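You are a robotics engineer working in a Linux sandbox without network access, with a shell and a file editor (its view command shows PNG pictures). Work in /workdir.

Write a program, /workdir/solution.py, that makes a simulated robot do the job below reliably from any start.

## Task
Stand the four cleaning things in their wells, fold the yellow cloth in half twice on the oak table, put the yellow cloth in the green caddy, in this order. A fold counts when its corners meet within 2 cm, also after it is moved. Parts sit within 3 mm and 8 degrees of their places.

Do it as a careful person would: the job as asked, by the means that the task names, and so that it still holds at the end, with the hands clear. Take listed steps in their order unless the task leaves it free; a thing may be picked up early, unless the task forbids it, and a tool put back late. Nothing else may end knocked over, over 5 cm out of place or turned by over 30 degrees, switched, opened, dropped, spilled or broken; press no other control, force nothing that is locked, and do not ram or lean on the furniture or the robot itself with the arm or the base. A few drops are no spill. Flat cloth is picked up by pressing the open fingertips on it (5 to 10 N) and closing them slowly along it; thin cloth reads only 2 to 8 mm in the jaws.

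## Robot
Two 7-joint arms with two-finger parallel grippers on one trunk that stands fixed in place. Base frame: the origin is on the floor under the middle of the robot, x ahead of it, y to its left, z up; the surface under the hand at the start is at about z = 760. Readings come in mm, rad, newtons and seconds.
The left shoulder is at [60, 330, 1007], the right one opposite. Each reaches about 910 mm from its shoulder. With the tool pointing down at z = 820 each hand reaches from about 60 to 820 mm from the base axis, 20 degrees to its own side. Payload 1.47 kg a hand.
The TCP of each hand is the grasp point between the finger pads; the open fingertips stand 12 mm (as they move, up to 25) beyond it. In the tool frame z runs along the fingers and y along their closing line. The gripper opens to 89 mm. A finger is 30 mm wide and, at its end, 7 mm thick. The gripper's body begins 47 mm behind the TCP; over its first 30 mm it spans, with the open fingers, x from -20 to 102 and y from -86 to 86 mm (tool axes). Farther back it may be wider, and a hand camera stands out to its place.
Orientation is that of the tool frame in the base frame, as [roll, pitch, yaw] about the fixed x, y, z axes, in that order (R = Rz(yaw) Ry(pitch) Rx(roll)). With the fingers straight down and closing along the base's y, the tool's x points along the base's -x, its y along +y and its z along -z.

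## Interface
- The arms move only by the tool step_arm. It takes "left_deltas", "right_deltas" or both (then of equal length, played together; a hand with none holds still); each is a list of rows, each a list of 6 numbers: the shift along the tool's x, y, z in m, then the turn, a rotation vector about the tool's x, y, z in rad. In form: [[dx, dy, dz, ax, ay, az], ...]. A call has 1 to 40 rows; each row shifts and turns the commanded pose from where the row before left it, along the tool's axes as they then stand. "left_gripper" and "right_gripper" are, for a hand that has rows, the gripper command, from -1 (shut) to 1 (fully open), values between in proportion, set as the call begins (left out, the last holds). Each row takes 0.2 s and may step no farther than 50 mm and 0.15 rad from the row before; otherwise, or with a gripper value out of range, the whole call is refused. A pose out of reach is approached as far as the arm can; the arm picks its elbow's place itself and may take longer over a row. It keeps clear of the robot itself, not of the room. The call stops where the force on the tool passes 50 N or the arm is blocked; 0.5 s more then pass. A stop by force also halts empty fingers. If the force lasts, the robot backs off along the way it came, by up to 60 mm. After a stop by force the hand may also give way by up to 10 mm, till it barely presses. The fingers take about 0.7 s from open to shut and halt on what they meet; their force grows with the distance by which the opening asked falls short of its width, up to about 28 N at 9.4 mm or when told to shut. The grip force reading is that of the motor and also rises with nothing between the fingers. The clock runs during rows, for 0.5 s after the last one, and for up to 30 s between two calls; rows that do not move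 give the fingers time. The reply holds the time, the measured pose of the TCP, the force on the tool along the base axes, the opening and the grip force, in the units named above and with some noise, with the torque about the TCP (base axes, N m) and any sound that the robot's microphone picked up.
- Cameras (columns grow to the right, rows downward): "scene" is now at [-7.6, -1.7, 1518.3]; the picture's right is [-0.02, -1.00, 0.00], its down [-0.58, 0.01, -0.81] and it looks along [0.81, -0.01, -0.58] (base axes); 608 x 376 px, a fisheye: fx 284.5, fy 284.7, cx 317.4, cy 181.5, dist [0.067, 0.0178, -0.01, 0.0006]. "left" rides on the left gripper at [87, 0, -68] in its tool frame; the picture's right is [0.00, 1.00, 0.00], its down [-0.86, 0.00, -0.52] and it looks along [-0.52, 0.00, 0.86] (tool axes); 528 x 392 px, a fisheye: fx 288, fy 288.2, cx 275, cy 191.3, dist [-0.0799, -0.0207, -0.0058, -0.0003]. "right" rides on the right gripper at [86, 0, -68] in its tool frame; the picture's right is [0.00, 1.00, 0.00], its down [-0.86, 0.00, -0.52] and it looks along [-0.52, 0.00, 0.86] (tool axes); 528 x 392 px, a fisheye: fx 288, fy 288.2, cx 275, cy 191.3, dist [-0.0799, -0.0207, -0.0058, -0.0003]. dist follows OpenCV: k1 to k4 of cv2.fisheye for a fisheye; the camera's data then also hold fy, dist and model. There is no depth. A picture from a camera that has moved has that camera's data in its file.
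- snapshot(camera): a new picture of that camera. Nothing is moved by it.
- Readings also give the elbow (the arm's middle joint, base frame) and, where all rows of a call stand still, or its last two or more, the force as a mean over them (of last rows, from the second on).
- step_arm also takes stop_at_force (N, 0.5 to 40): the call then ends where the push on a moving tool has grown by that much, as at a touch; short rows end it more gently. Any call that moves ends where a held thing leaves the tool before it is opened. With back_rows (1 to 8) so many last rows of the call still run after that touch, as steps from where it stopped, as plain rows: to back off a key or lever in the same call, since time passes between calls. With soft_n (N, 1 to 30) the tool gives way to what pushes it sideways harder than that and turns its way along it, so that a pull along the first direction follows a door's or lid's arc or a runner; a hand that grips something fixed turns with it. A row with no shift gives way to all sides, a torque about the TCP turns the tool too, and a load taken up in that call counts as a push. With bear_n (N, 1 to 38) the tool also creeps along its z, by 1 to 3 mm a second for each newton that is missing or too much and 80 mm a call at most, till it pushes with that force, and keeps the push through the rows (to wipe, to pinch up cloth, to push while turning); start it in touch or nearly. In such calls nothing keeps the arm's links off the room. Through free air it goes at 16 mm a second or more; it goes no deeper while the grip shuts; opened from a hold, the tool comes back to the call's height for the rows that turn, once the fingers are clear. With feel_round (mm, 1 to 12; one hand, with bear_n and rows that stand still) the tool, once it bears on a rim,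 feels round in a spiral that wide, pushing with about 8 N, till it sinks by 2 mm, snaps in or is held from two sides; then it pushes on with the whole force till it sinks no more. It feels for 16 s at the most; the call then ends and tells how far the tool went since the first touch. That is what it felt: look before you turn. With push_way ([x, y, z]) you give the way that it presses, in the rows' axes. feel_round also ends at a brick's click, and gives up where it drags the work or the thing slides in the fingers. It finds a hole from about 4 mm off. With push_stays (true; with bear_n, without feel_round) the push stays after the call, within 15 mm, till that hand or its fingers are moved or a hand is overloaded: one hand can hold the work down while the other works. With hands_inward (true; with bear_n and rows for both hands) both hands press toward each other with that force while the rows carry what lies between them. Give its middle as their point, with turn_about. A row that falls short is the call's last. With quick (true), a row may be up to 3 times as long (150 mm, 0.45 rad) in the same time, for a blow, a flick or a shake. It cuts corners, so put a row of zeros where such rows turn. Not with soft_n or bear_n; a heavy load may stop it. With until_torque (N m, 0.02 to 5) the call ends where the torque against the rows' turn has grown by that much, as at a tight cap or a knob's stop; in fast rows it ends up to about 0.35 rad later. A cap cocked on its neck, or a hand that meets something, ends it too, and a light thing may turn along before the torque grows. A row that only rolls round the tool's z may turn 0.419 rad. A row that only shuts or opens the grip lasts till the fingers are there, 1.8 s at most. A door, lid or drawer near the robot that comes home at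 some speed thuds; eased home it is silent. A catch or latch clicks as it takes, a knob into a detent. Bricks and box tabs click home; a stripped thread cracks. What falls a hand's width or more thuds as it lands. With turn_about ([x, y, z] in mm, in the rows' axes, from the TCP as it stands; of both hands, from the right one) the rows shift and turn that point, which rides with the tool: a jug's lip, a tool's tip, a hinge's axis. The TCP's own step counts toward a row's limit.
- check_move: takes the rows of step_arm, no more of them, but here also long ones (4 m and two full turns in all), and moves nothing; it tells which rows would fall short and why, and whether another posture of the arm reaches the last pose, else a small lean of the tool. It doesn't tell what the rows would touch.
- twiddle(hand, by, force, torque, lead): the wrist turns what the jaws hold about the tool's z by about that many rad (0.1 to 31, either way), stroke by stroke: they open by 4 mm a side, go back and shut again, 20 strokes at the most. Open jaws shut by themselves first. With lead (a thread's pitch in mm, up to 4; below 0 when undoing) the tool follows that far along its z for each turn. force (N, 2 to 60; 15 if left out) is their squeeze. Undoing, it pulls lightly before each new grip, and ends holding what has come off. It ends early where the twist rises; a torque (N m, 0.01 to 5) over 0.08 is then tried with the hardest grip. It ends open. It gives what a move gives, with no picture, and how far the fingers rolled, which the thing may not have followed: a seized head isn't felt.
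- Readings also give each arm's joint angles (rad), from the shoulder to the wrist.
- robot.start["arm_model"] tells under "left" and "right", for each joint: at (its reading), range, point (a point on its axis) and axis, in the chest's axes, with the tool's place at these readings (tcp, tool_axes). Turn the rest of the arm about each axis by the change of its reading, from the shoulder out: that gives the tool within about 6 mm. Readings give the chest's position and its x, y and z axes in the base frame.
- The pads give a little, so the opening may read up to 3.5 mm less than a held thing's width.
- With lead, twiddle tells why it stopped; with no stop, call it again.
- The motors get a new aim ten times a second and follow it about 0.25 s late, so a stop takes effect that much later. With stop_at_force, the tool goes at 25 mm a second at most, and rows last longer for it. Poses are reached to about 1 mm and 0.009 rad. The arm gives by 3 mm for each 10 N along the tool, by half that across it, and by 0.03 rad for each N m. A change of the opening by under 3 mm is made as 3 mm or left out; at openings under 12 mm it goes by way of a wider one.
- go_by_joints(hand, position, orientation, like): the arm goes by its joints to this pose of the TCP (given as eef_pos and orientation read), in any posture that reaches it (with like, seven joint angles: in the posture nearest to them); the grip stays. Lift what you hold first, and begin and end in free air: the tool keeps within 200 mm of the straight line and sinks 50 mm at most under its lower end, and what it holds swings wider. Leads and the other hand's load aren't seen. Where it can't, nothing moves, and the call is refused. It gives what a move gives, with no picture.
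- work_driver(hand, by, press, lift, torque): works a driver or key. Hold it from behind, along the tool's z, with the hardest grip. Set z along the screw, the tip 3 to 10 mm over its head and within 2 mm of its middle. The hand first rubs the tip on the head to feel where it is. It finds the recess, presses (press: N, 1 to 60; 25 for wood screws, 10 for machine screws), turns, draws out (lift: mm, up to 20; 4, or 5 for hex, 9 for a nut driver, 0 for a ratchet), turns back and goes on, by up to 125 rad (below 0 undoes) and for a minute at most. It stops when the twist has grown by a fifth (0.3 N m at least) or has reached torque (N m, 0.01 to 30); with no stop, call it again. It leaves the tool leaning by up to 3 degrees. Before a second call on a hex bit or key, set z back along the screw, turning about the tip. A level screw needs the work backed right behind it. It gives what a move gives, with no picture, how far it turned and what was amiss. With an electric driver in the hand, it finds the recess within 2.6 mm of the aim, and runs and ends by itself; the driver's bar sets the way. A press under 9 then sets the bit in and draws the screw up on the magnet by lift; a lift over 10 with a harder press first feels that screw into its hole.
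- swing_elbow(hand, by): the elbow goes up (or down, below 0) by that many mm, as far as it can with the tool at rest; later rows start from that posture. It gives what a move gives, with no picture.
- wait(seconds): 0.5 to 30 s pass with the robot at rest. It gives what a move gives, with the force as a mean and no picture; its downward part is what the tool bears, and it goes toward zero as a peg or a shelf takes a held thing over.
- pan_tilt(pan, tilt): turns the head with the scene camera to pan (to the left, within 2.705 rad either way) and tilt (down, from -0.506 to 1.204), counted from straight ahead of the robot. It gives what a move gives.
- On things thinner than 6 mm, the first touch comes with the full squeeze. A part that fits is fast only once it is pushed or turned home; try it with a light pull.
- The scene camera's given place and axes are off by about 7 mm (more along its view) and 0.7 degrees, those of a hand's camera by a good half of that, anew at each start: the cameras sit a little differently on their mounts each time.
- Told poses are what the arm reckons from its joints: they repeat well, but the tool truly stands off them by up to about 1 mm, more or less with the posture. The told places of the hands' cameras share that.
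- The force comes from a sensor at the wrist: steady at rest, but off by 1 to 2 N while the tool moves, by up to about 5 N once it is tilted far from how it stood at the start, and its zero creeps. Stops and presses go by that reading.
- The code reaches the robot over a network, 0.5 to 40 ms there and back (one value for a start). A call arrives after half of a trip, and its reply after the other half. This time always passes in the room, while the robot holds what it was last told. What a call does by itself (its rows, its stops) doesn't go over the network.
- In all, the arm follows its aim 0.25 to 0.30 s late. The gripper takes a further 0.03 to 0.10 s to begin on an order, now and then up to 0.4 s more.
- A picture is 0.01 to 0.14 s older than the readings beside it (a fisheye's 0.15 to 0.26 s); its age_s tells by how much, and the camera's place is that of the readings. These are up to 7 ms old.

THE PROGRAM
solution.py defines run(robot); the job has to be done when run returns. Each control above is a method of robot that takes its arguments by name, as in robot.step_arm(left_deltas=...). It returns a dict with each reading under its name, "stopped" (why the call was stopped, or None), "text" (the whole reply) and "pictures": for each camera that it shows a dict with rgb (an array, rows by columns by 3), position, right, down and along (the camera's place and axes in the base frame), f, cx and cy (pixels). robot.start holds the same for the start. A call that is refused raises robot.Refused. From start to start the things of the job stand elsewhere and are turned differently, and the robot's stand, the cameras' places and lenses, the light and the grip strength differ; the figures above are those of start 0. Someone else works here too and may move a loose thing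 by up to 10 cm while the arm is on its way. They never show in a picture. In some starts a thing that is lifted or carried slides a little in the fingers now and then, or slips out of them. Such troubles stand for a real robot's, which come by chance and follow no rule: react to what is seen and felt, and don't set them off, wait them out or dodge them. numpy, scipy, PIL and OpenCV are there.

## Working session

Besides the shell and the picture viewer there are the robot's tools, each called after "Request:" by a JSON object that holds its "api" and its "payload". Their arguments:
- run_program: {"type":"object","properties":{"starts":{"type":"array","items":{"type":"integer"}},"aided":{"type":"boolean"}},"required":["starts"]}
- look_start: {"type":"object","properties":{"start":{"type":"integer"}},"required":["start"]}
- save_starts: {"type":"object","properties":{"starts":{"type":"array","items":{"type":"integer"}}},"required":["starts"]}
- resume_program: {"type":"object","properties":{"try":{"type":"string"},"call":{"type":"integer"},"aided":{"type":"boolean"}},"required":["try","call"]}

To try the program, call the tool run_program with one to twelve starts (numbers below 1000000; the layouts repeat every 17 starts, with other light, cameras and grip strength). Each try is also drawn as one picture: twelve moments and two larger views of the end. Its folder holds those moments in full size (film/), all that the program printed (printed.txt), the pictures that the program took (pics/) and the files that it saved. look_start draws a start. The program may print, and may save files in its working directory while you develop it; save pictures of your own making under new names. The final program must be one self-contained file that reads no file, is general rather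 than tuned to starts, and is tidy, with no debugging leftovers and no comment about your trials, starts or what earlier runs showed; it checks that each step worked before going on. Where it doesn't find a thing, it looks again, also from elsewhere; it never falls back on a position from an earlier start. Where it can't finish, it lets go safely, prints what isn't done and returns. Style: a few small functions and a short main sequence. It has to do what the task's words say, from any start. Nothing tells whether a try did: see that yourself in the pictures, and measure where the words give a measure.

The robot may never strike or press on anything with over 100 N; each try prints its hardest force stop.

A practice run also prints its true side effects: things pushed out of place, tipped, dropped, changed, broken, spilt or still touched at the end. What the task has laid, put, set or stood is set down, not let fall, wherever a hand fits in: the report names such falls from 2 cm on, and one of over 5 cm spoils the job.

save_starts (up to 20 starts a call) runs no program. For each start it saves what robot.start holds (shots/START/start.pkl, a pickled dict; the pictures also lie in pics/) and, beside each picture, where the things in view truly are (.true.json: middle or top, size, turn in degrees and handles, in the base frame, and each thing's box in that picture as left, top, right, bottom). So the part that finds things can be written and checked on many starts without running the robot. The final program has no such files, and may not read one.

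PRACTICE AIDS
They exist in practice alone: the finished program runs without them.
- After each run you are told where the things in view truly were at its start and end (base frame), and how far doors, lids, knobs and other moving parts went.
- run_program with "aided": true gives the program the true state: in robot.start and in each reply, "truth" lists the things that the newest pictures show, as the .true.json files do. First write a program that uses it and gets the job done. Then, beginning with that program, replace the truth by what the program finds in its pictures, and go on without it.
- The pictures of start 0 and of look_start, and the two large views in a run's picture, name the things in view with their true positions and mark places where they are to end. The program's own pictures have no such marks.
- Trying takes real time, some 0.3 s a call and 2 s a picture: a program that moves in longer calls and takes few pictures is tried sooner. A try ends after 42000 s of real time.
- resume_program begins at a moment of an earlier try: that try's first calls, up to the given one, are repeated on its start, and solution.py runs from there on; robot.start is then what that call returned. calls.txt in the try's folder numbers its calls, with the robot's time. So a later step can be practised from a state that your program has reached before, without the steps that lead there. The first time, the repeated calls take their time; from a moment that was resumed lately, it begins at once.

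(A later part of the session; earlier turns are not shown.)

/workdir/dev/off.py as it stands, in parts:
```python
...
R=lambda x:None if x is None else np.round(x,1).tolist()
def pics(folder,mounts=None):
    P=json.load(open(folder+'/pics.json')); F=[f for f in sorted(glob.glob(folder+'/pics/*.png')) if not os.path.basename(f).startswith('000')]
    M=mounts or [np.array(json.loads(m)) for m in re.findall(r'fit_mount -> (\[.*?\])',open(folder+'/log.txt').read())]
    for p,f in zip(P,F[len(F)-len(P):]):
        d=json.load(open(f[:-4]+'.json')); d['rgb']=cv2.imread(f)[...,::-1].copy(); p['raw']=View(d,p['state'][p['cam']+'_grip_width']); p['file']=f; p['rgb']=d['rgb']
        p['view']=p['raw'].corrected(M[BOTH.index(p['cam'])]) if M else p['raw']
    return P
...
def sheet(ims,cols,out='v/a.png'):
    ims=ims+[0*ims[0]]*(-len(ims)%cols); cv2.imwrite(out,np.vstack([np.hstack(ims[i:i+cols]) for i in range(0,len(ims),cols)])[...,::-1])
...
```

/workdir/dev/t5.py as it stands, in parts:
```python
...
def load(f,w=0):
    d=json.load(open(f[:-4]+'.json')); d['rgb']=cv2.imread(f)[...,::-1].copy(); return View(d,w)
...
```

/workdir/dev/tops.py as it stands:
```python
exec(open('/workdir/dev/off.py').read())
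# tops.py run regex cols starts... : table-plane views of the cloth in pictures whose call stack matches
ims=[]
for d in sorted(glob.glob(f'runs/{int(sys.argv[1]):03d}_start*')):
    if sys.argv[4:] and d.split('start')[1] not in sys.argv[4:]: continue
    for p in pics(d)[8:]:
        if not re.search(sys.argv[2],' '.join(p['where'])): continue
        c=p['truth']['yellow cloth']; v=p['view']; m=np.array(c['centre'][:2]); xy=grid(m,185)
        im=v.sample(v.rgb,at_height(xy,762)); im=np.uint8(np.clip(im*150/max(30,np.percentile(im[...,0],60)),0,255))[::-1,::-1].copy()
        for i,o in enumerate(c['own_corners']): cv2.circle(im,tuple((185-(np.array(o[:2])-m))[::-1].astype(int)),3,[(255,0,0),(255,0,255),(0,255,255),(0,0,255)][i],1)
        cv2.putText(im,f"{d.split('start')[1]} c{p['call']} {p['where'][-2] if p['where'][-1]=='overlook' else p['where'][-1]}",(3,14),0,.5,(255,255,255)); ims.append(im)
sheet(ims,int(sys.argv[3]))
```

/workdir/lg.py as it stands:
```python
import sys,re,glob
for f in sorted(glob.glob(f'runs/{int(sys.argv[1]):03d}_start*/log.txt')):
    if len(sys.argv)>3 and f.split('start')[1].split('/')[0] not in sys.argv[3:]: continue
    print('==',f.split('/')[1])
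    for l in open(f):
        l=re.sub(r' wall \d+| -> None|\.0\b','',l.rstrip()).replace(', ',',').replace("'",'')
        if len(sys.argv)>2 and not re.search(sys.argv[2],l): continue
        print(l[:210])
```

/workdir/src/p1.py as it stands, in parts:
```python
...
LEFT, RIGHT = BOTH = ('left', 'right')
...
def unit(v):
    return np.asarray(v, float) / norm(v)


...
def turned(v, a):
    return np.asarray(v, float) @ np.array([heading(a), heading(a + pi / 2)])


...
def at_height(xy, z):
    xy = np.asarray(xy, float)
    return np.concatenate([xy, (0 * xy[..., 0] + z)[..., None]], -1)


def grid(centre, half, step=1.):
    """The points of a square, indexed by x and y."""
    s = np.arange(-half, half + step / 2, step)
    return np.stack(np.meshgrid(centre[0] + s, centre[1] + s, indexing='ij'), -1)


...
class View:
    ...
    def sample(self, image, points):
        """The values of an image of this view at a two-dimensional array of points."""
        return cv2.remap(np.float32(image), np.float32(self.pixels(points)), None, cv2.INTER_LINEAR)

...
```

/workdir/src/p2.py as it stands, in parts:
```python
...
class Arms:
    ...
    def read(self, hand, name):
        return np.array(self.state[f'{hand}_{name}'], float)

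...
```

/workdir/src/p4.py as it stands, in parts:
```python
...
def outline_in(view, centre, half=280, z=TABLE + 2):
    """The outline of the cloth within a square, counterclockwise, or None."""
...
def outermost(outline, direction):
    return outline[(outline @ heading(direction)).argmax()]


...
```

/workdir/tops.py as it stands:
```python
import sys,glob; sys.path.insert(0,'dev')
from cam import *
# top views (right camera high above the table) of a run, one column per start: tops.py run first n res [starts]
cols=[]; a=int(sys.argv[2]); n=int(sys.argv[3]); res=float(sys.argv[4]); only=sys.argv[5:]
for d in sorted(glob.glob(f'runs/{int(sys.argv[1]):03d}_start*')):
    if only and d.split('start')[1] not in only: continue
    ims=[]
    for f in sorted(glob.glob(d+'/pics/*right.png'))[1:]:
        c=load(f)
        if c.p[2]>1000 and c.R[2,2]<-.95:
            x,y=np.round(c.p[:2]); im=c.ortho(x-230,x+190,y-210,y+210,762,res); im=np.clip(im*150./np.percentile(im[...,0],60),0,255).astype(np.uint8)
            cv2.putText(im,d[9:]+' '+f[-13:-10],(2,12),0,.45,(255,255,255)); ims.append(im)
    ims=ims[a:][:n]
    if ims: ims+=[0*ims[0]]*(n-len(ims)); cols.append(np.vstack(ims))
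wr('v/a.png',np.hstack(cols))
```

View /workdir/v/a.png

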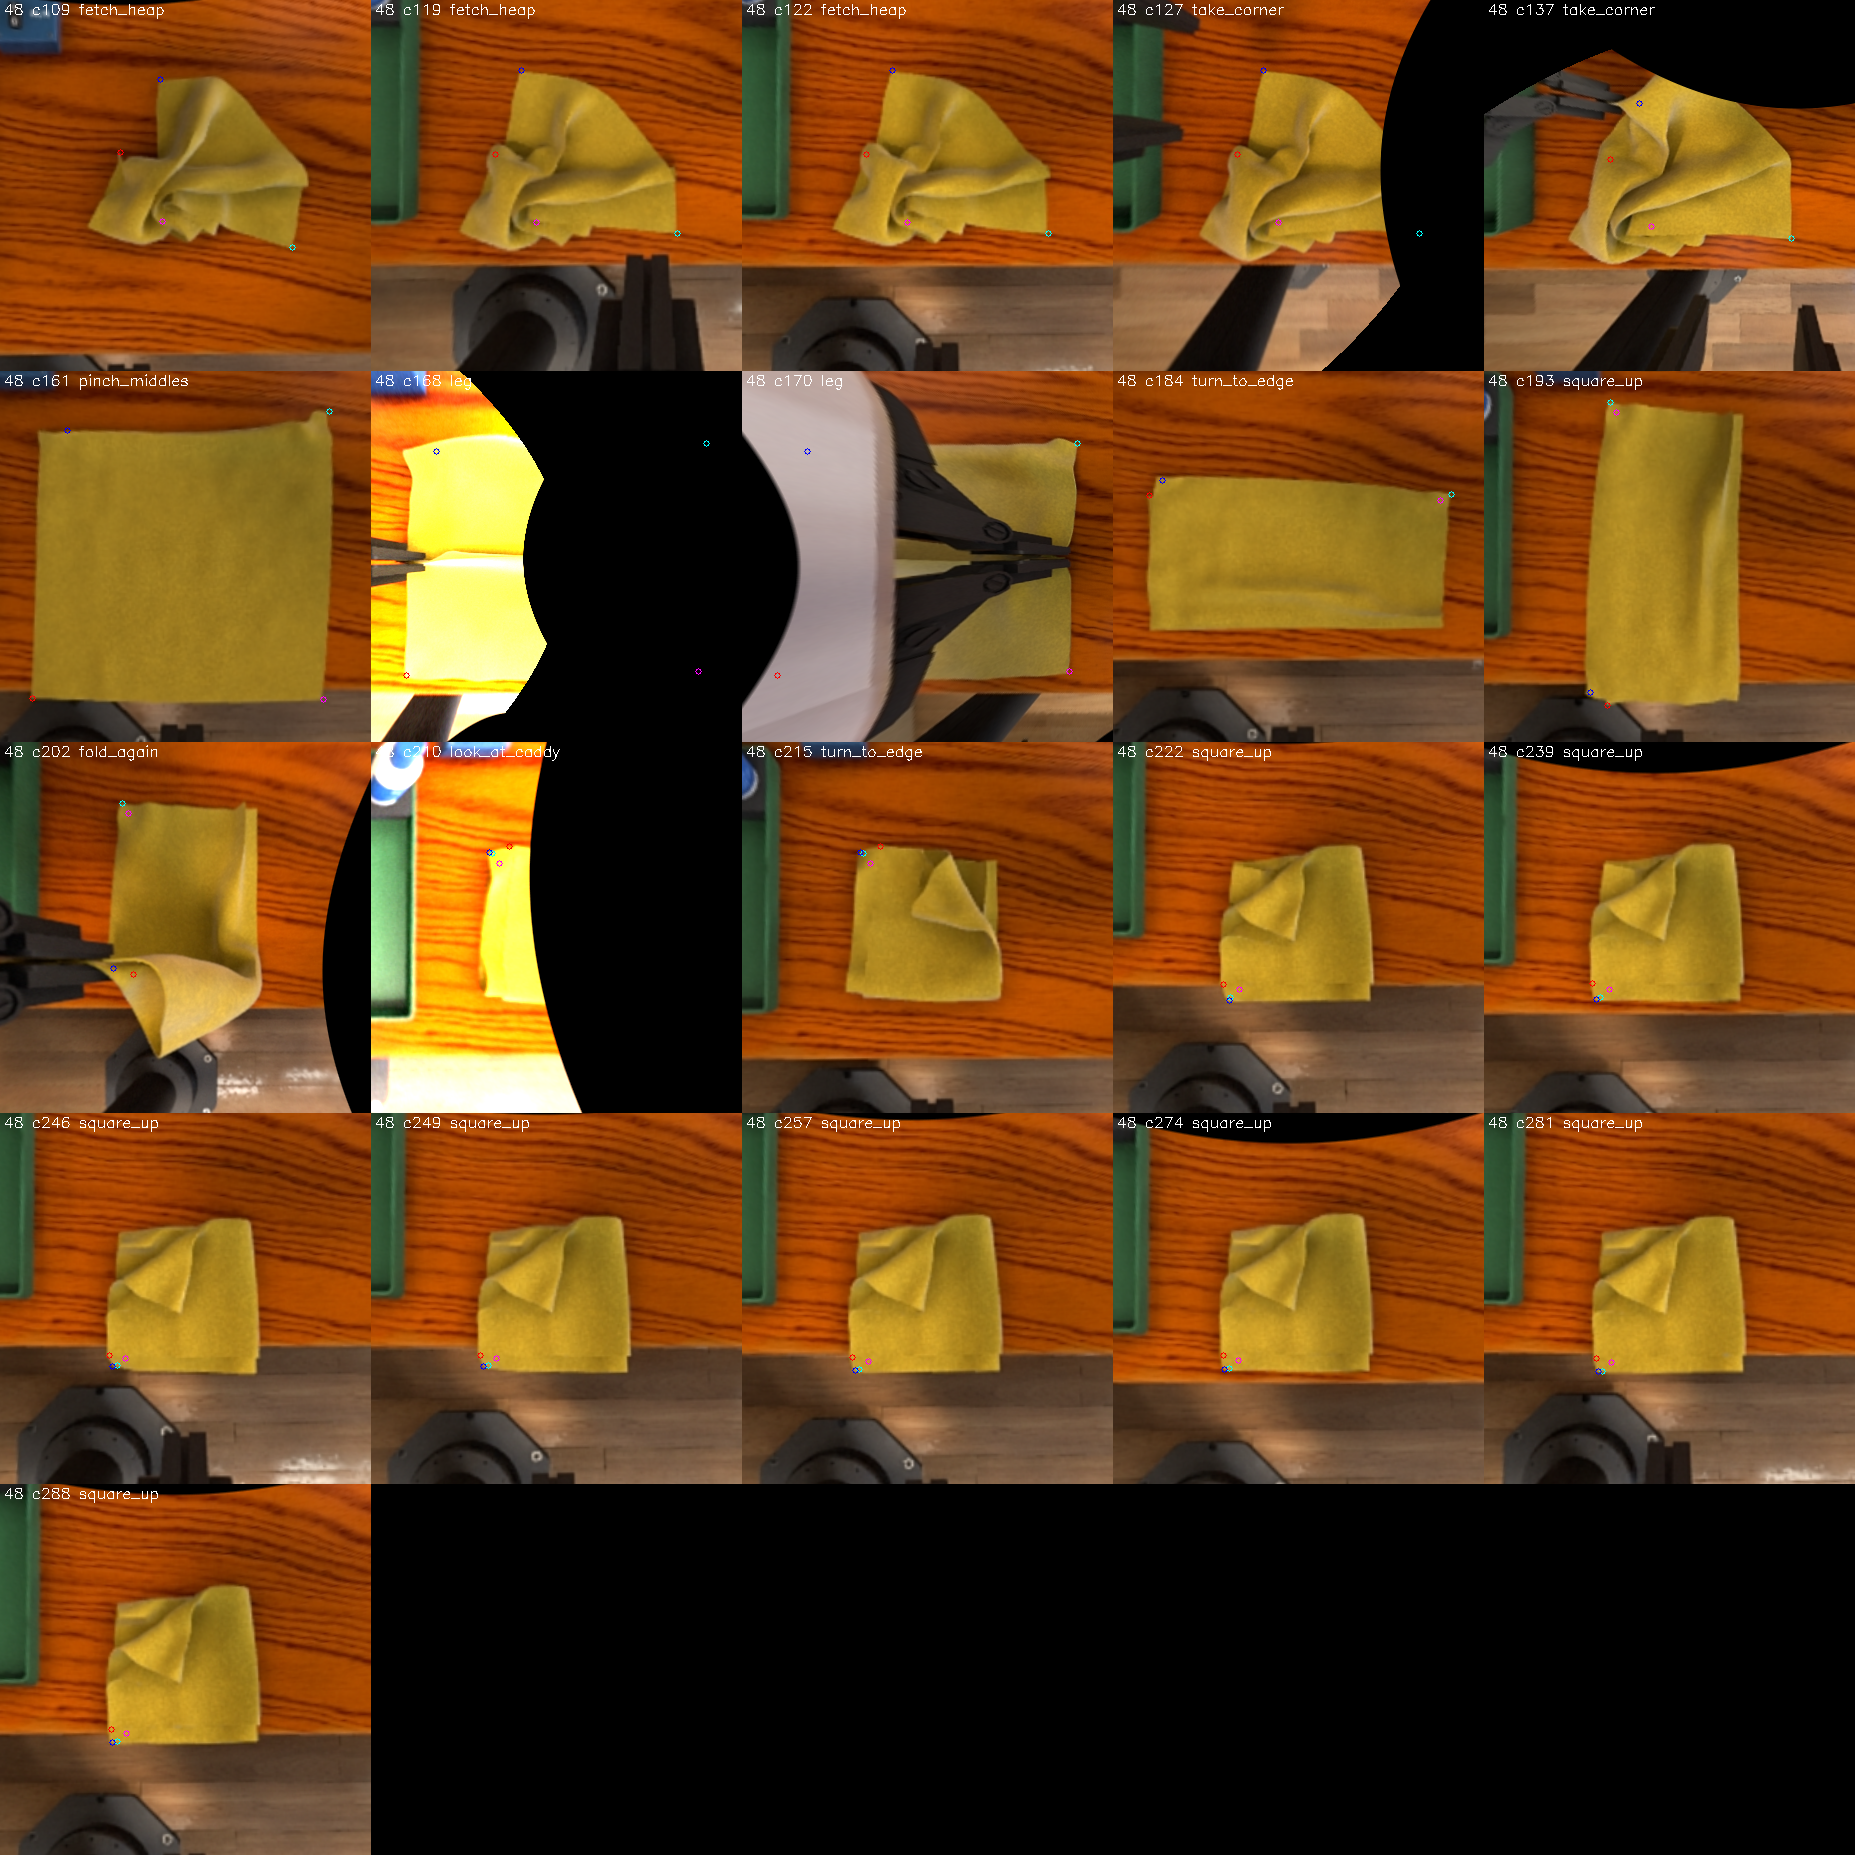

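```bash
cd /workdir && python dev/tops.py 34 'fold_again$|put_in_caddy turn_to_edge|put_in_caddy look_at_caddy$' 8 36 38 39 42 43 45 50; python lg.py 34 'lane|^spread|fold_once|fold_again|FINAL|legs' 36 38 39 42 43 45 50
```

```text
== 034_start36
cloth_lane -> -298.6 c 98 t 156.3
spread T [[427,-137,761],[421,-430,762],[665,-434,761],[721,-159,761]] gaps [295,244,293,281] max 404 0.94 c 149 t 230
   legs [118.9,116.7]
fold_once T [[596,-148,761],[589,-439,761],[595,-444,761],[599,-153,765]] gaps [7,8,291,291] max 296 0.48 c 174 t 266.7
fold_again T [[597,-171,767],[587,-172,761],[592,-166,762],[597,-170,763]] gaps [4,8,12,6] max 12 0.24 c 198 t 312.3
FINAL T [[528,77,770],[522,71,765],[516,75,766],[526,78,768]] gaps [3,7,10,11] max 13 0.21 [T,[583,19],4.43]
== 034_start38
cloth_lane -> -206 c 99 t 156.6
spread T [[317,-59,761],[323,-348,762],[563,-350,761],[612,-63,761]] gaps [295,240,289,291] max 406 0.93 c 151 t 235.5
   legs [117.2,115.9]
fold_once T [[495,-55,761],[490,-346,761],[493,-353,761],[497,-57,763]] gaps [3,8,291,296] max 298 0.47 c 177 t 272.7
fold_again T [[565,-86,768],[556,-82,761],[562,-77,762],[567,-84,764]] gaps [5,8,12,9] max 12 0.25 c 202 t 317.6
FINAL T [[400,195,771],[390,189,765],[384,194,766],[397,198,768]] gaps [5,8,13,14] max 17 0.22 [T,[452,160],4.68]
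== 034_start39
cloth_lane -> -206 c 99 t 168.5
spread T [[386,-37,761],[373,-328,762],[616,-345,761],[591,-63,761]] gaps [207,244,291,283] max 384 0.88 c 141 t 234
   legs [116.7,115.1]
fold_once T [[546,-54,765],[543,-345,761],[544,-353,761],[548,-61,764]] gaps [7,8,291,292] max 299 0.47 c 166 t 270
fold_again T [[613,-79,770],[609,-81,761],[617,-81,761],[612,-78,768]] gaps [2,8,10,9] max 10 0.24 c 191 t 316.2
FINAL T [[563,316,773],[567,316,765],[571,317,766],[565,316,771]] gaps [3,4,9,8] max 11 0.23 [T,[533,247],3.28]
== 034_start42
cloth_lane -> -206 c 99 t 161.2
spread T [[472,-50,761],[470,-343,761],[705,-347,761],[761,-66,761]] gaps [289,235,293,287] max 402 0.93 c 152 t 239.4
   legs [115.3,114.9]
fold_once T [[644,-56,764],[640,-348,761],[645,-354,761],[647,-58,765]] gaps [4,8,292,296] max 298 0.48 c 178 t 278
fold_again T [[638,-76,768],[635,-77,761],[640,-72,762],[640,-74,764]] gaps [5,7,8,3] max 8 0.24 c 218 t 348.9
FINAL T [[562,136,775],[557,136,765],[554,141,766],[562,141,769]] gaps [8,6,11,9] max 13 0.22 [T,[632,99],4.75]
== 034_start43
cloth_lane -> -227.7 c 123 t 192.8
spread T [[453,-43,761],[430,-332,762],[655,-363,761],[701,-82,761]] gaps [251,227,290,285] max 378 0.87 c 174 t 263.9
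   legs [131.3,115.2]
   legs [119,116.5]
fold_once T [[596,-80,761],[592,-373,761],[597,-382,761],[594,-86,763]] gaps [7,10,293,296] max 302 0.47 c 219 t 340.8
fold_again T [[610,-94,765],[611,-103,761],[619,-97,762],[612,-96,764]] gaps [3,10,10,7] max 10 0.25 c 243 t 384.7
FINAL T [[520,152,770],[521,155,765],[519,163,766],[522,155,768]] gaps [4,8,6,9] max 12 0.2 [T,[572,95],4.36]
== 034_start45
cloth_lane -> -206 c 90 t 140.2
spread T [[421,-51,761],[422,-342,762],[657,-346,761],[714,-60,761]] gaps [293,235,291,292] max 406 0.93 c 128 t 201.6
   legs [101.7,114]
   legs [118.5,114.3]
fold_once T [[591,-54,761],[590,-346,761],[595,-351,762],[596,-55,762]] gaps [5,7,292,296] max 297 0.49 c 170 t 269.7
fold_again T [[610,-69,766],[617,-70,761],[622,-65,762],[611,-62,764]] gaps [7,7,9,12] max 13 0.26 c 201 t 325.2
FINAL T [[648,157,774],[659,157,765],[663,153,766],[658,166,769]] gaps [14,6,14,14] max 17 0.25 [T,[578,164],1.99]
== 034_start50
cloth_lane -> -206 c 98 t 146.1
spread T [[423,-56,761],[425,-346,762],[660,-351,761],[705,-68,761]] gaps [282,235,290,287] max 395 0.9 c 147 t 215.8
   legs [117.2,116]
fold_once T [[595,-56,765],[592,-347,761],[596,-354,762],[599,-61,766]] gaps [6,8,291,293] max 298 0.47 c 171 t 252.2
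fold_again T [[614,-76,768],[610,-80,761],[616,-75,762],[615,-75,764]] gaps [4,8,9,2] max 9 0.24 c 195 t 299.9
FINAL T [[518,189,774],[516,188,765],[511,191,766],[516,192,768]] gaps [7,6,9,5] max 11 0.22 [T,[580,152],4.7]
```

View /workdir/v/a.png

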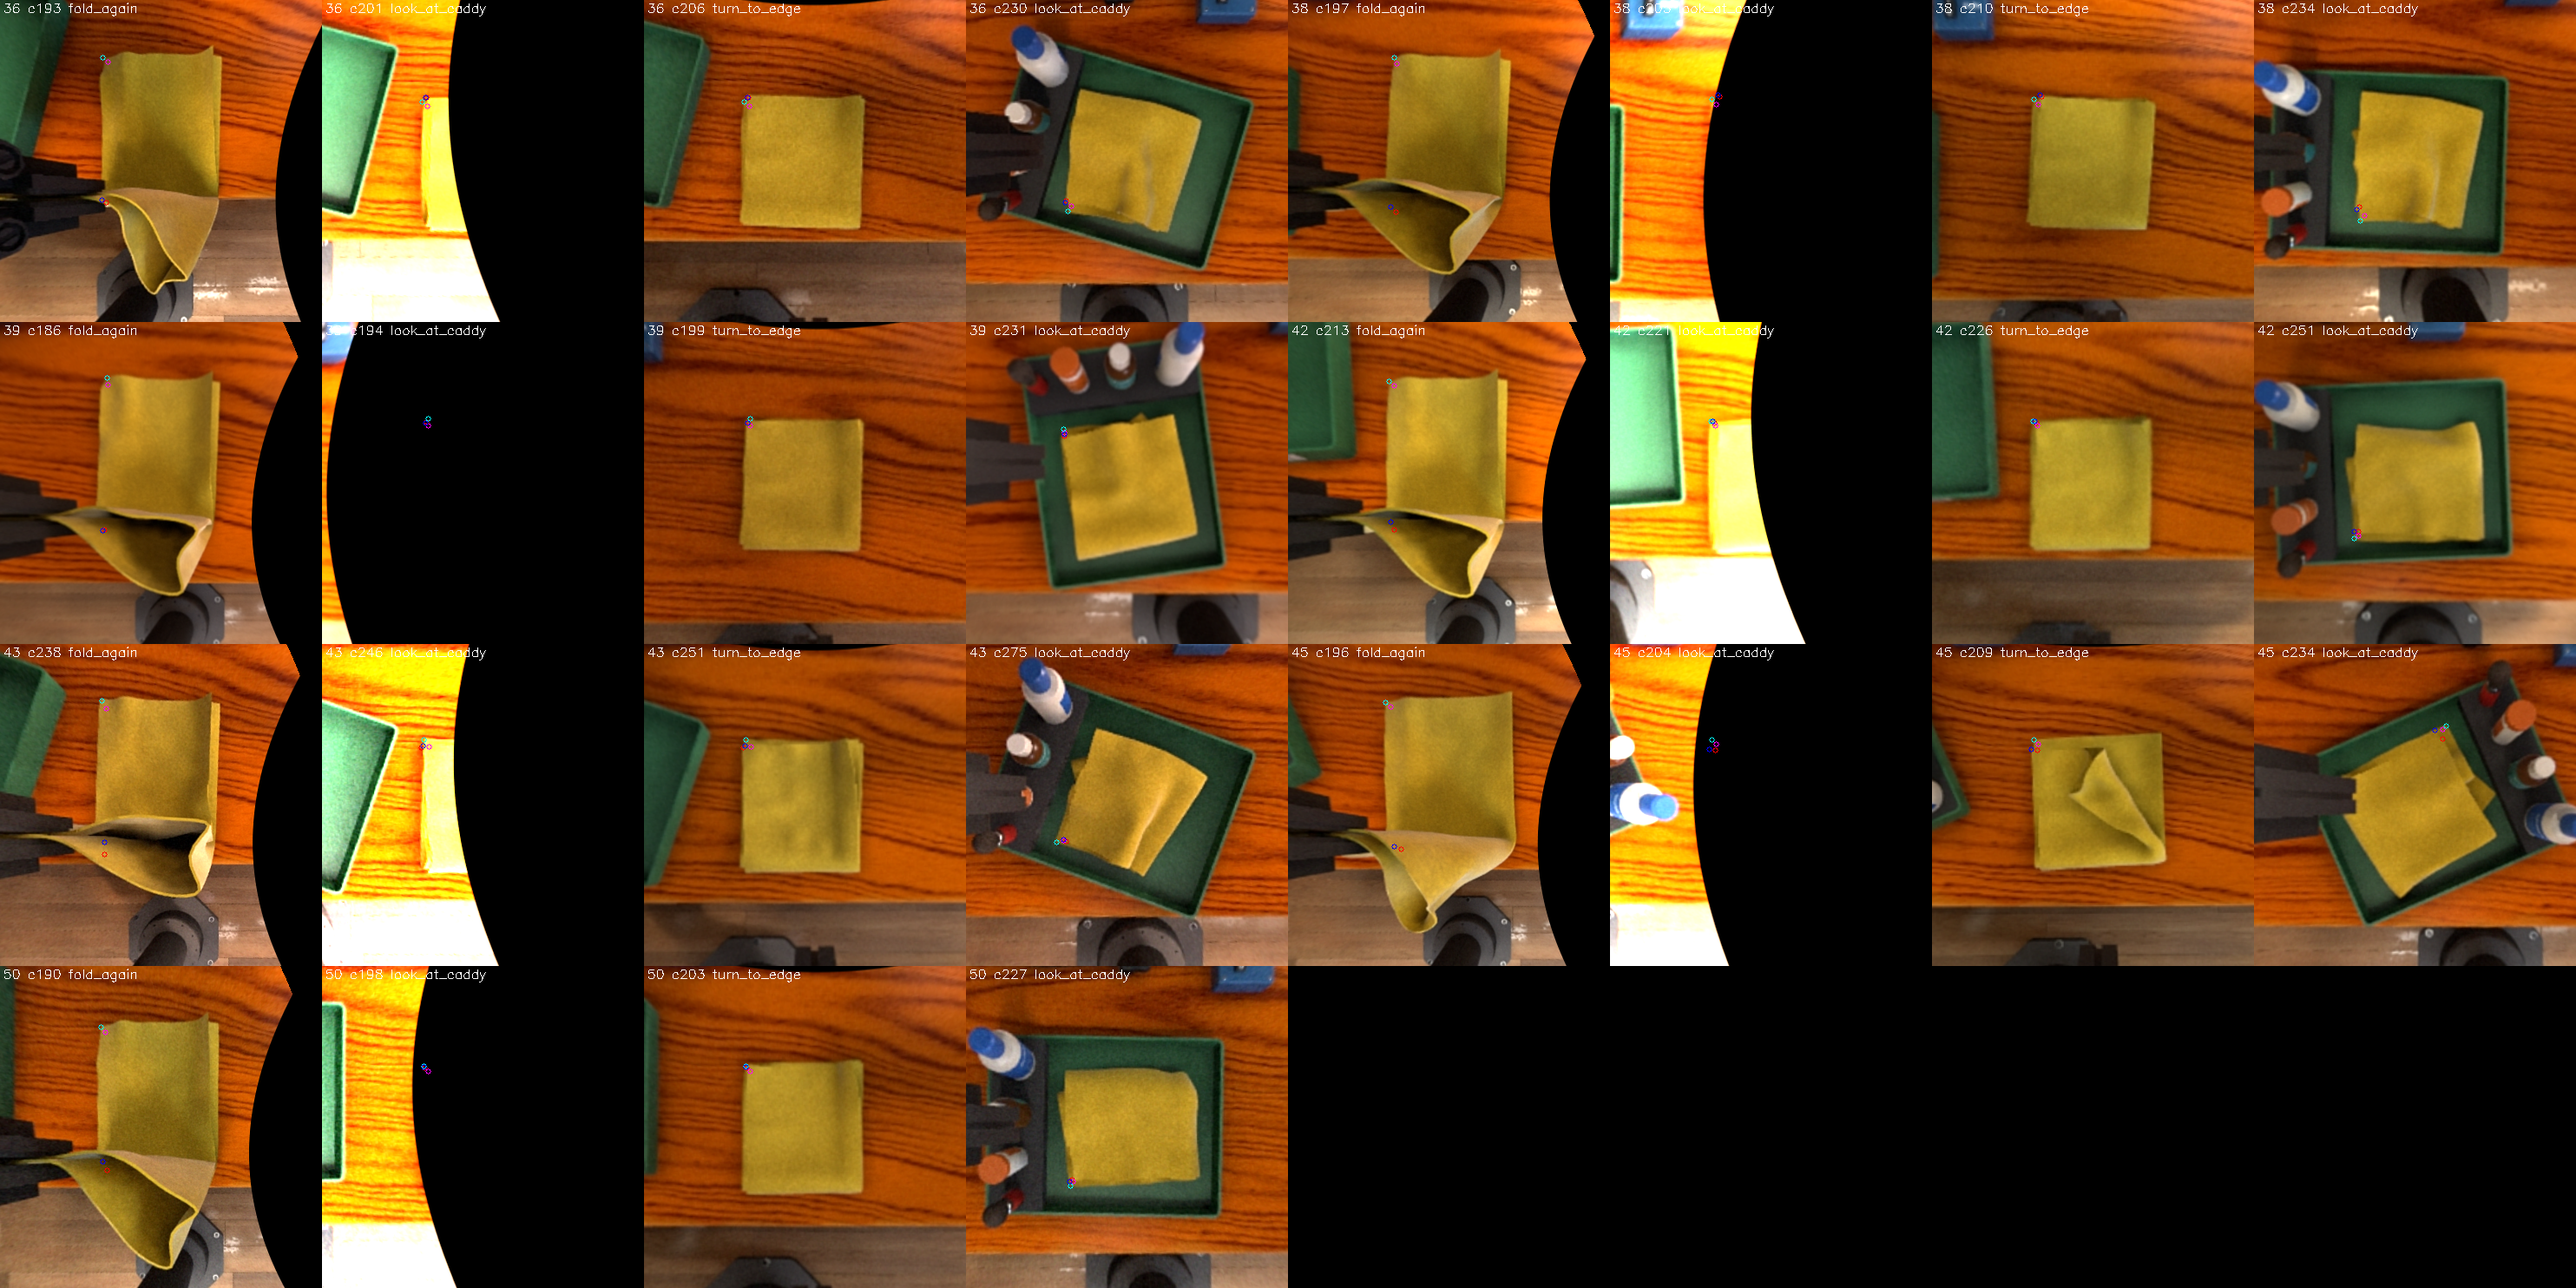

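```bash
cd /workdir && cat > dev/a34.py <<'E'
exec(open('/workdir/dev/off.py').read())
for d in sorted(glob.glob(f'runs/{int(sys.argv[1]):03d}_start*')):
    P=json.load(open(d+'/pics.json')); last=None
    for p in P:
        w=p['where']
        if 'pinch_middles' in w and w[-1]=='overlook': last=np.array(p['truth']['yellow cloth']['own_corners'])
        if w[-1]=='leg' and p['cam']=='left':
            o=np.array(p['truth']['yellow cloth']['own_corners']); out=[d[-2:]]
            for h,i,j in((LEFT,0,3),(RIGHT,1,2)):
                s=p['state']; ax=Rotation.from_euler('xyz',s[h+'_orientation']).as_matrix(); t=np.array(s[h+'_eef_pos'])+24.5*ax[:,2]
                e=ax[:2,1]*np.sign(ax[0,1]); e=unit(e); n=turned(e,pi/2)*(1 if h==LEFT else -1)
                out+=[f"{h[0]} aim {(t[:2]-last[i,:2])@e:.0f} z0 {last[i,2]:.0f} in {-(t[:2]-last[i,:2])@n:.0f} moved {(o[i]-last[i])[:2]@e:.0f}/{(o[j]-last[j])[:2]@e:.0f} side {(o[i]-last[i])[:2]@n:.0f} leg {(t[:2]-o[i,:2])@e:.0f} lean {np.round(ax[:2,2],2)} w{s[h+'_grip_width']} |"]
            print(*out)
E
python dev/a34.py 34; sed -n 1,3p runs/034_start45/calls.txt; sed -n 130,140p runs/034_start45/calls.txt | cut -c1-260
```

```text
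36 l aim 147 z0 761 in 16 moved 28/-30 side -2 leg 119 lean [-0.01 -0.  ] w3.9 | r aim 144 z0 762 in 0 moved 29/13 side -1 leg 115 lean [-0.01  0.  ] w4.4 |
38 l aim 146 z0 761 in 15 moved 28/-31 side -1 leg 118 lean [-0.01  0.  ] w4.0 | r aim 148 z0 762 in -5 moved 32/-8 side 4 leg 116 lean [-0.02 -0.  ] w3.2 |
39 l aim 148 z0 761 in 14 moved 31/-4 side 0 leg 117 lean [-0.01  0.  ] w3.6 | r aim 143 z0 762 in 1 moved 28/7 side 1 leg 115 lean [-0.01 -0.  ] w3.9 |
42 l aim 145 z0 761 in 14 moved 30/-25 side -2 leg 115 lean [-0.01  0.  ] w4.0 | r aim 145 z0 761 in -0 moved 30/-5 side 1 leg 115 lean [-0.02 -0.  ] w4.0 |
43 l aim 147 z0 761 in 11 moved 28/-24 side 1 leg 119 lean [-0.02 -0.  ] w4.0 | r aim 147 z0 762 in 3 moved 30/-9 side 1 leg 117 lean [-0.01  0.01] w4.0 |
45 l aim 132 z0 761 in 22 moved 30/-27 side 2 leg 102 lean [-0.01  0.  ] w3.6 | r aim 145 z0 762 in -5 moved 31/-4 side 0 leg 114 lean [-0.01 -0.  ] w2.9 |
45 l aim 148 z0 761 in 13 moved 29/-26 side 0 leg 119 lean [-0.01 -0.  ] w4.0 | r aim 145 z0 763 in 1 moved 31/19 side 1 leg 114 lean [-0.  0.] w3.2 |
46 l aim 134 z0 762 in 26 moved 31/-17 side 0 leg 103 lean [ 0.   -0.06] w3.7 | r aim 148 z0 762 in -4 moved 32/-13 side 2 leg 116 lean [-0. -0.] w3.7 |
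46 l aim 145 z0 761 in 24 moved 23/-26 side -6 leg 122 lean [-0.01 -0.16] w2.7 | r aim 149 z0 762 in 2 moved 33/-8 side 4 leg 116 lean [-0.01 -0.  ] w3.7 |
46 l aim 146 z0 761 in 22 moved 5/-29 side -8 leg 141 lean [-0.01 -0.23] w4.1 | r aim 146 z0 762 in 5 moved 31/-9 side 9 leg 115 lean [-0.  0.] w3.1 |
46 l aim 147 z0 761 in 19 moved -5/-38 side -13 leg 151 lean [-0.01 -0.26] w2.0 | r aim 145 z0 762 in 7 moved 33/-7 side 12 leg 112 lean [-0.  0.] w3.7 |
46 l aim 147 z0 761 in 22 moved -6/-33 side -11 leg 153 lean [-0.01 -0.22] w3.7 | r aim 149 z0 762 in 6 moved 24/-9 side 13 leg 126 lean [ 0.01 -0.  ] w2.4 |
48 l aim 142 z0 761 in 17 moved 29/-15 side -4 leg 113 lean [-0.01 -0.  ] w2.9 | r aim 149 z0 762 in -1 moved 34/-26 side 5 leg 115 lean [-0.01  0.  ] w4.1 |
50 l aim 147 z0 761 in 11 moved 30/-18 side 1 leg 117 lean [-0.01 -0.  ] w4.0 | r aim 148 z0 762 in -0 moved 32/-8 side 2 leg 116 lean [-0.01 -0.  ] w4.0 |
1 1.5 s step_arm
2 4.6 s step_arm
3 5.6 s wait
130 206.0 s wait
131 206.0 s snapshot
132 209.7 s step_arm
133 211.8 s step_arm
134 212.9 s step_arm
135 218.7 s step_arm
136 219.4 s step_arm
137 220.4 s wait
138 220.4 s snapshot
139 221.8 s step_arm
140 223.4 s step_arm
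```

```bash
cd /workdir && python dev/tops.py 34 'pinch_middles' 5 43 45
```

```text
(no output)
```

View /workdir/v/a.png

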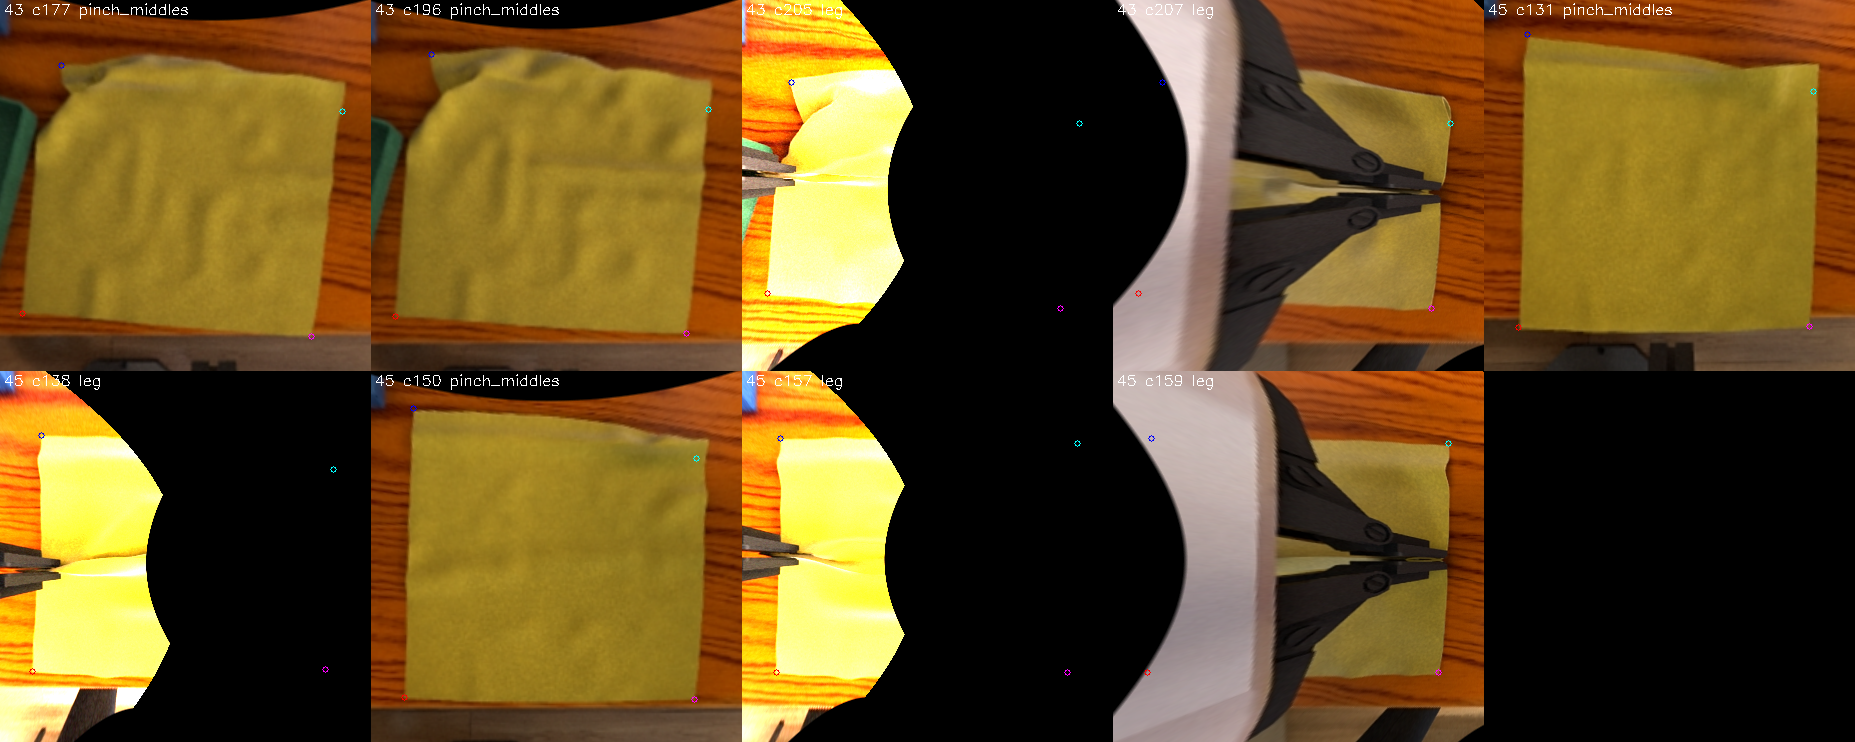

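```bash
cd /workdir && cat > dev/a35.py <<'E'
exec(open('/workdir/dev/off.py').read())
ims=[]
for d in sorted(glob.glob(f'runs/{int(sys.argv[1]):03d}_start*')):
    for p in pics(d)[8:]:
        w=p['where']
        if 'pinch_middles' in w and w[-1]=='overlook':
            o=np.array(p['truth']['yellow cloth']['own_corners'])[:,:2]; m=o.mean(0)
            ol=outline_in(p['view'],m); c=outermost(ol,.75*pi),outermost(ol,-.75*pi)
            print(d[-2:],p['call'],R(c[0]-o[0]),R(c[1]-o[1]))
            if d[-2:] in('45','46','48') and p['call']<165:
                v=p['view']; xy=grid(m,185); im=np.uint8(np.clip(v.sample(v.rgb,at_height(xy,762))*1.5,0,255)).copy()
                for q in ol: im[tuple(np.clip((q-m+185).astype(int),0,370))]=(0,0,255)
                ims.append(im[::-1,::-1])
sheet(ims,4)
E
python dev/a35.py 34
```

```text
36 152 [1.5, -1.0] [2.5, -2.0]
38 154 [-0.2, -2.0] [1.8, -2.0]
39 144 [1.5, -2.2] [0.5, -0.2]
42 155 [1.0, 0.5] [1.0, -0.5]
43 177 [2.8, -1.0] [0.8, -1.0]
43 196 [1.0, -1.0] [1.0, 2.0]
45 131 [-12.5, 10.2] [-0.5, 0.2]
45 150 [0.5, -1.8] [0.5, 0.2]
46 155 [-10.5, 4.0] [2.5, -1.0]
46 174 [0.5, -1.0] [2.5, 1.0]
46 194 [-1.2, -2.8] [2.8, 1.2]
46 213 [-1.2, -2.0] [0.8, 2.0]
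46 231 [0.5, -0.8] [1.5, 1.2]
48 161 [-2.5, 4.2] [2.5, 1.2]
50 150 [0.2, 2.8] [3.2, -1.2]
```

View /workdir/v/a.png

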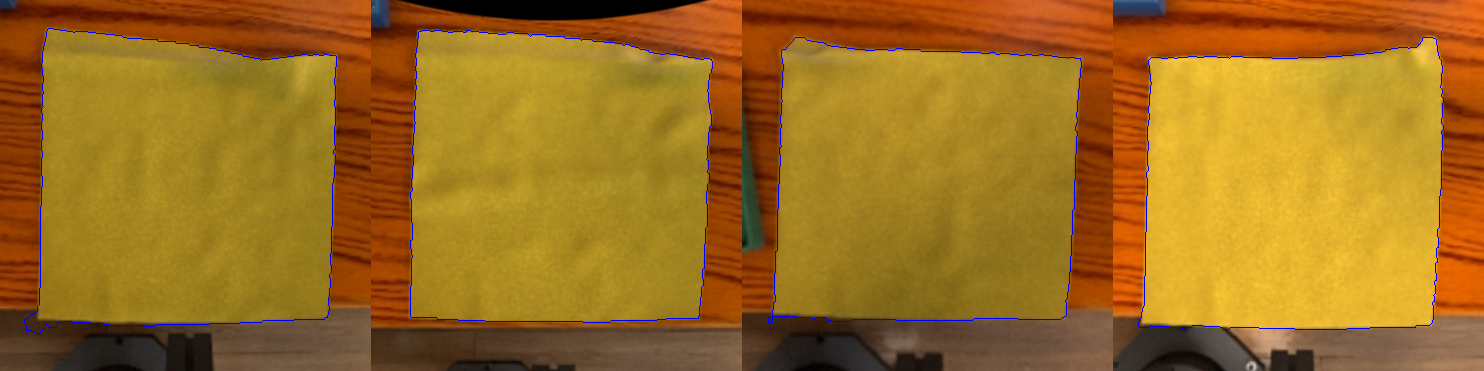

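```bash
cd /workdir
cat > dev/a36.py <<'E'
exec(open('/workdir/dev/off.py').read())
for run in (32,33,34):
  for d in sorted(glob.glob(f'runs/{run:03d}_start*')):
    try: P=pics(d)
    except Exception as e: continue
    for p in P[8:]:
        w=p['where']
        if 'fold_once' in w and w[-1]=='overlook':
            o=np.array(p['truth']['yellow cloth']['own_corners'])[:,:2]; m=o.mean(0); v=p['view']
            r,g,b=cv2.split(cv2.GaussianBlur(v.rgb,(0,0),.8)+2)
            def st(xy):
                R_,G,B=[v.sample(c,at_height(xy,762)).ravel() for c in(r,g,b)]
                return np.round(np.percentile(G/R_,[1,50,99]),2),np.round(np.percentile(B/G,[1,50,99]),2),int(np.median(R_))
            e=round((o[:2,0].mean()+10-335)/50)*50+335
            print(run,d[-2:],'cloth',*st(grid(m,90)),'floor',*st(grid((e-45,m[1]+100),15)), 'wood',*st(grid((m[0],m[1]-190),15))); break
E
python dev/a36.py
```

```text
32 35 cloth [0.72 0.73 0.75] [0.26 0.28 0.29] 141 floor [0.55 0.77 0.8 ] [0.5  0.9  0.92] 34 wood [0.37 0.39 0.41] [0.04 0.05 0.08] 127
32 37 cloth [0.84 0.86 0.88] [0.26 0.3  0.32] 111 floor [0.6  0.89 1.01] [0.81 0.97 1.05] 26 wood [0.42 0.46 0.49] [0.05 0.07 0.13] 102
32 39 cloth [0.73 0.75 0.76] [0.22 0.26 0.28] 124 floor [0.6  0.8  0.85] [0.61 0.88 0.95] 31 wood [0.35 0.39 0.42] [0.05 0.08 0.14] 103
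32 40 cloth [0.75 0.76 0.78] [0.25 0.28 0.3 ] 130 floor [0.53 0.77 0.83] [0.64 0.87 0.93] 29 wood [0.39 0.41 0.43] [0.04 0.06 0.1 ] 123
32 42 cloth [0.83 0.85 0.86] [0.27 0.29 0.31] 136 floor [0.63 0.68 0.94] [0.49 0.56 0.94] 49 wood [0.42 0.45 0.47] [0.04 0.06 0.1 ] 111
32 43 cloth [0.79 0.81 0.82] [0.28 0.3  0.31] 148 floor [0.6  0.69 0.89] [0.54 0.68 0.97] 47 wood [0.4  0.43 0.45] [0.03 0.05 0.1 ] 143
32 45 cloth [0.8  0.82 0.83] [0.23 0.26 0.27] 112 floor [0.59 0.84 0.94] [0.44 0.85 0.92] 27 wood [0.39 0.43 0.46] [0.05 0.08 0.15] 101
32 46 cloth [0.79 0.8  0.81] [0.25 0.28 0.3 ] 119 floor [0.58 0.83 0.94] [0.49 0.89 1.01] 28 wood [0.4  0.42 0.44] [0.05 0.07 0.1 ] 101
32 48 cloth [0.78 0.79 0.82] [0.25 0.26 0.29] 139 floor [0.69 0.89 0.94] [0.76 0.91 0.97] 32 wood [0.42 0.43 0.45] [0.04 0.05 0.09] 120
33 35 cloth [0.72 0.73 0.75] [0.26 0.28 0.29] 142 floor [0.55 0.78 0.81] [0.51 0.9  0.93] 34 wood [0.37 0.39 0.41] [0.04 0.05 0.08] 127
33 37 cloth [0.84 0.86 0.88] [0.27 0.3  0.32] 114 floor [0.8  0.9  0.97] [0.8  0.96 1.07] 25 wood [0.42 0.46 0.48] [0.04 0.07 0.12] 103
33 39 cloth [0.73 0.75 0.76] [0.22 0.26 0.28] 129 floor [0.52 0.79 0.85] [0.66 0.88 0.94] 33 wood [0.36 0.4  0.43] [0.05 0.08 0.15] 113
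33 41 cloth [0.78 0.8  0.81] [0.24 0.27 0.29] 145 floor [0.61 0.85 0.91] [0.49 0.85 0.92] 39 wood [0.4  0.43 0.45] [0.04 0.06 0.12] 138
33 43 cloth [0.79 0.81 0.83] [0.28 0.3  0.32] 150 floor [0.59 0.7  0.89] [0.53 0.69 0.99] 49 wood [0.38 0.43 0.46] [0.04 0.06 0.11] 137
33 44 cloth [0.83 0.84 0.86] [0.26 0.29 0.31] 120 floor [0.63 0.9  0.98] [0.55 0.92 1.  ] 31 wood [0.41 0.44 0.47] [0.05 0.07 0.12] 104
33 45 cloth [0.8  0.82 0.82] [0.23 0.25 0.27] 109 floor [0.59 0.81 0.92] [0.47 0.78 0.92] 28 wood [0.4  0.43 0.45] [0.05 0.08 0.14] 97
33 46 cloth [0.79 0.8  0.82] [0.26 0.29 0.3 ] 125 floor [0.56 0.87 0.95] [0.53 0.92 1.02] 26 wood [0.4  0.43 0.45] [0.05 0.06 0.1 ] 106
33 47 cloth [0.79 0.83 0.84] [0.25 0.27 0.29] 95 floor [0.61 0.83 0.9 ] [0.74 0.9  0.99] 22 wood [0.4  0.43 0.44] [0.05 0.06 0.09] 104
33 48 cloth [0.78 0.79 0.82] [0.25 0.27 0.28] 140 floor [0.65 0.85 0.93] [0.73 0.85 0.95] 24 wood [0.41 0.44 0.45] [0.04 0.05 0.09] 121
33 49 cloth [0.83 0.85 0.86] [0.26 0.28 0.3 ] 114 floor [0.54 0.87 0.97] [0.52 0.92 0.99] 26 wood [0.4  0.44 0.47] [0.04 0.08 0.14] 110
33 50 cloth [0.79 0.81 0.82] [0.25 0.28 0.3 ] 117 floor [0.59 0.81 0.9 ] [0.53 0.87 0.94] 24 wood [0.39 0.43 0.46] [0.05 0.07 0.12] 104
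34 36 cloth [0.76 0.78 0.8 ] [0.24 0.27 0.29] 107 floor [0.63 0.83 0.92] [0.74 0.91 1.06] 22 wood [0.29 0.41 0.44] [0.06 0.09 0.16] 101
34 38 cloth [0.82 0.85 0.87] [0.23 0.29 0.31] 108 floor [0.57 0.82 0.89] [0.64 0.85 0.92] 24 wood [0.37 0.45 0.47] [0.04 0.07 0.12] 110
34 39 cloth [0.73 0.75 0.76] [0.23 0.27 0.29] 140 floor [0.64 0.82 0.86] [0.69 0.9  0.94] 37 wood [0.37 0.4  0.43] [0.05 0.07 0.13] 121
34 42 cloth [0.83 0.84 0.86] [0.26 0.28 0.3 ] 122 floor [0.63 0.68 0.95] [0.47 0.57 0.91] 38 wood [0.41 0.44 0.46] [0.05 0.06 0.1 ] 101
34 43 cloth [0.8  0.81 0.82] [0.28 0.3  0.31] 148 floor [0.61 0.86 0.91] [0.58 0.92 0.97] 36 wood [0.36 0.43 0.45] [0.04 0.06 0.11] 134
34 45 cloth [0.81 0.82 0.83] [0.24 0.26 0.27] 110 floor [0.55 0.88 0.93] [0.45 0.86 0.92] 28 wood [0.35 0.43 0.46] [0.06 0.09 0.14] 93
34 46 cloth [0.79 0.8  0.82] [0.25 0.28 0.29] 111 floor [0.66 0.9  0.97] [0.79 0.97 1.05] 23 wood [0.39 0.42 0.44] [0.05 0.07 0.11] 92
34 48 cloth [0.78 0.79 0.82] [0.26 0.27 0.29] 154 floor [0.65 0.84 0.94] [0.69 0.86 0.96] 28 wood [0.34 0.43 0.45] [0.04 0.07 0.12] 126
34 50 cloth [0.79 0.81 0.82] [0.25 0.28 0.3 ] 116 floor [0.68 0.84 0.91] [0.66 0.9  0.98] 25 wood [0.36 0.42 0.45] [0.05 0.08 0.13] 96
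```

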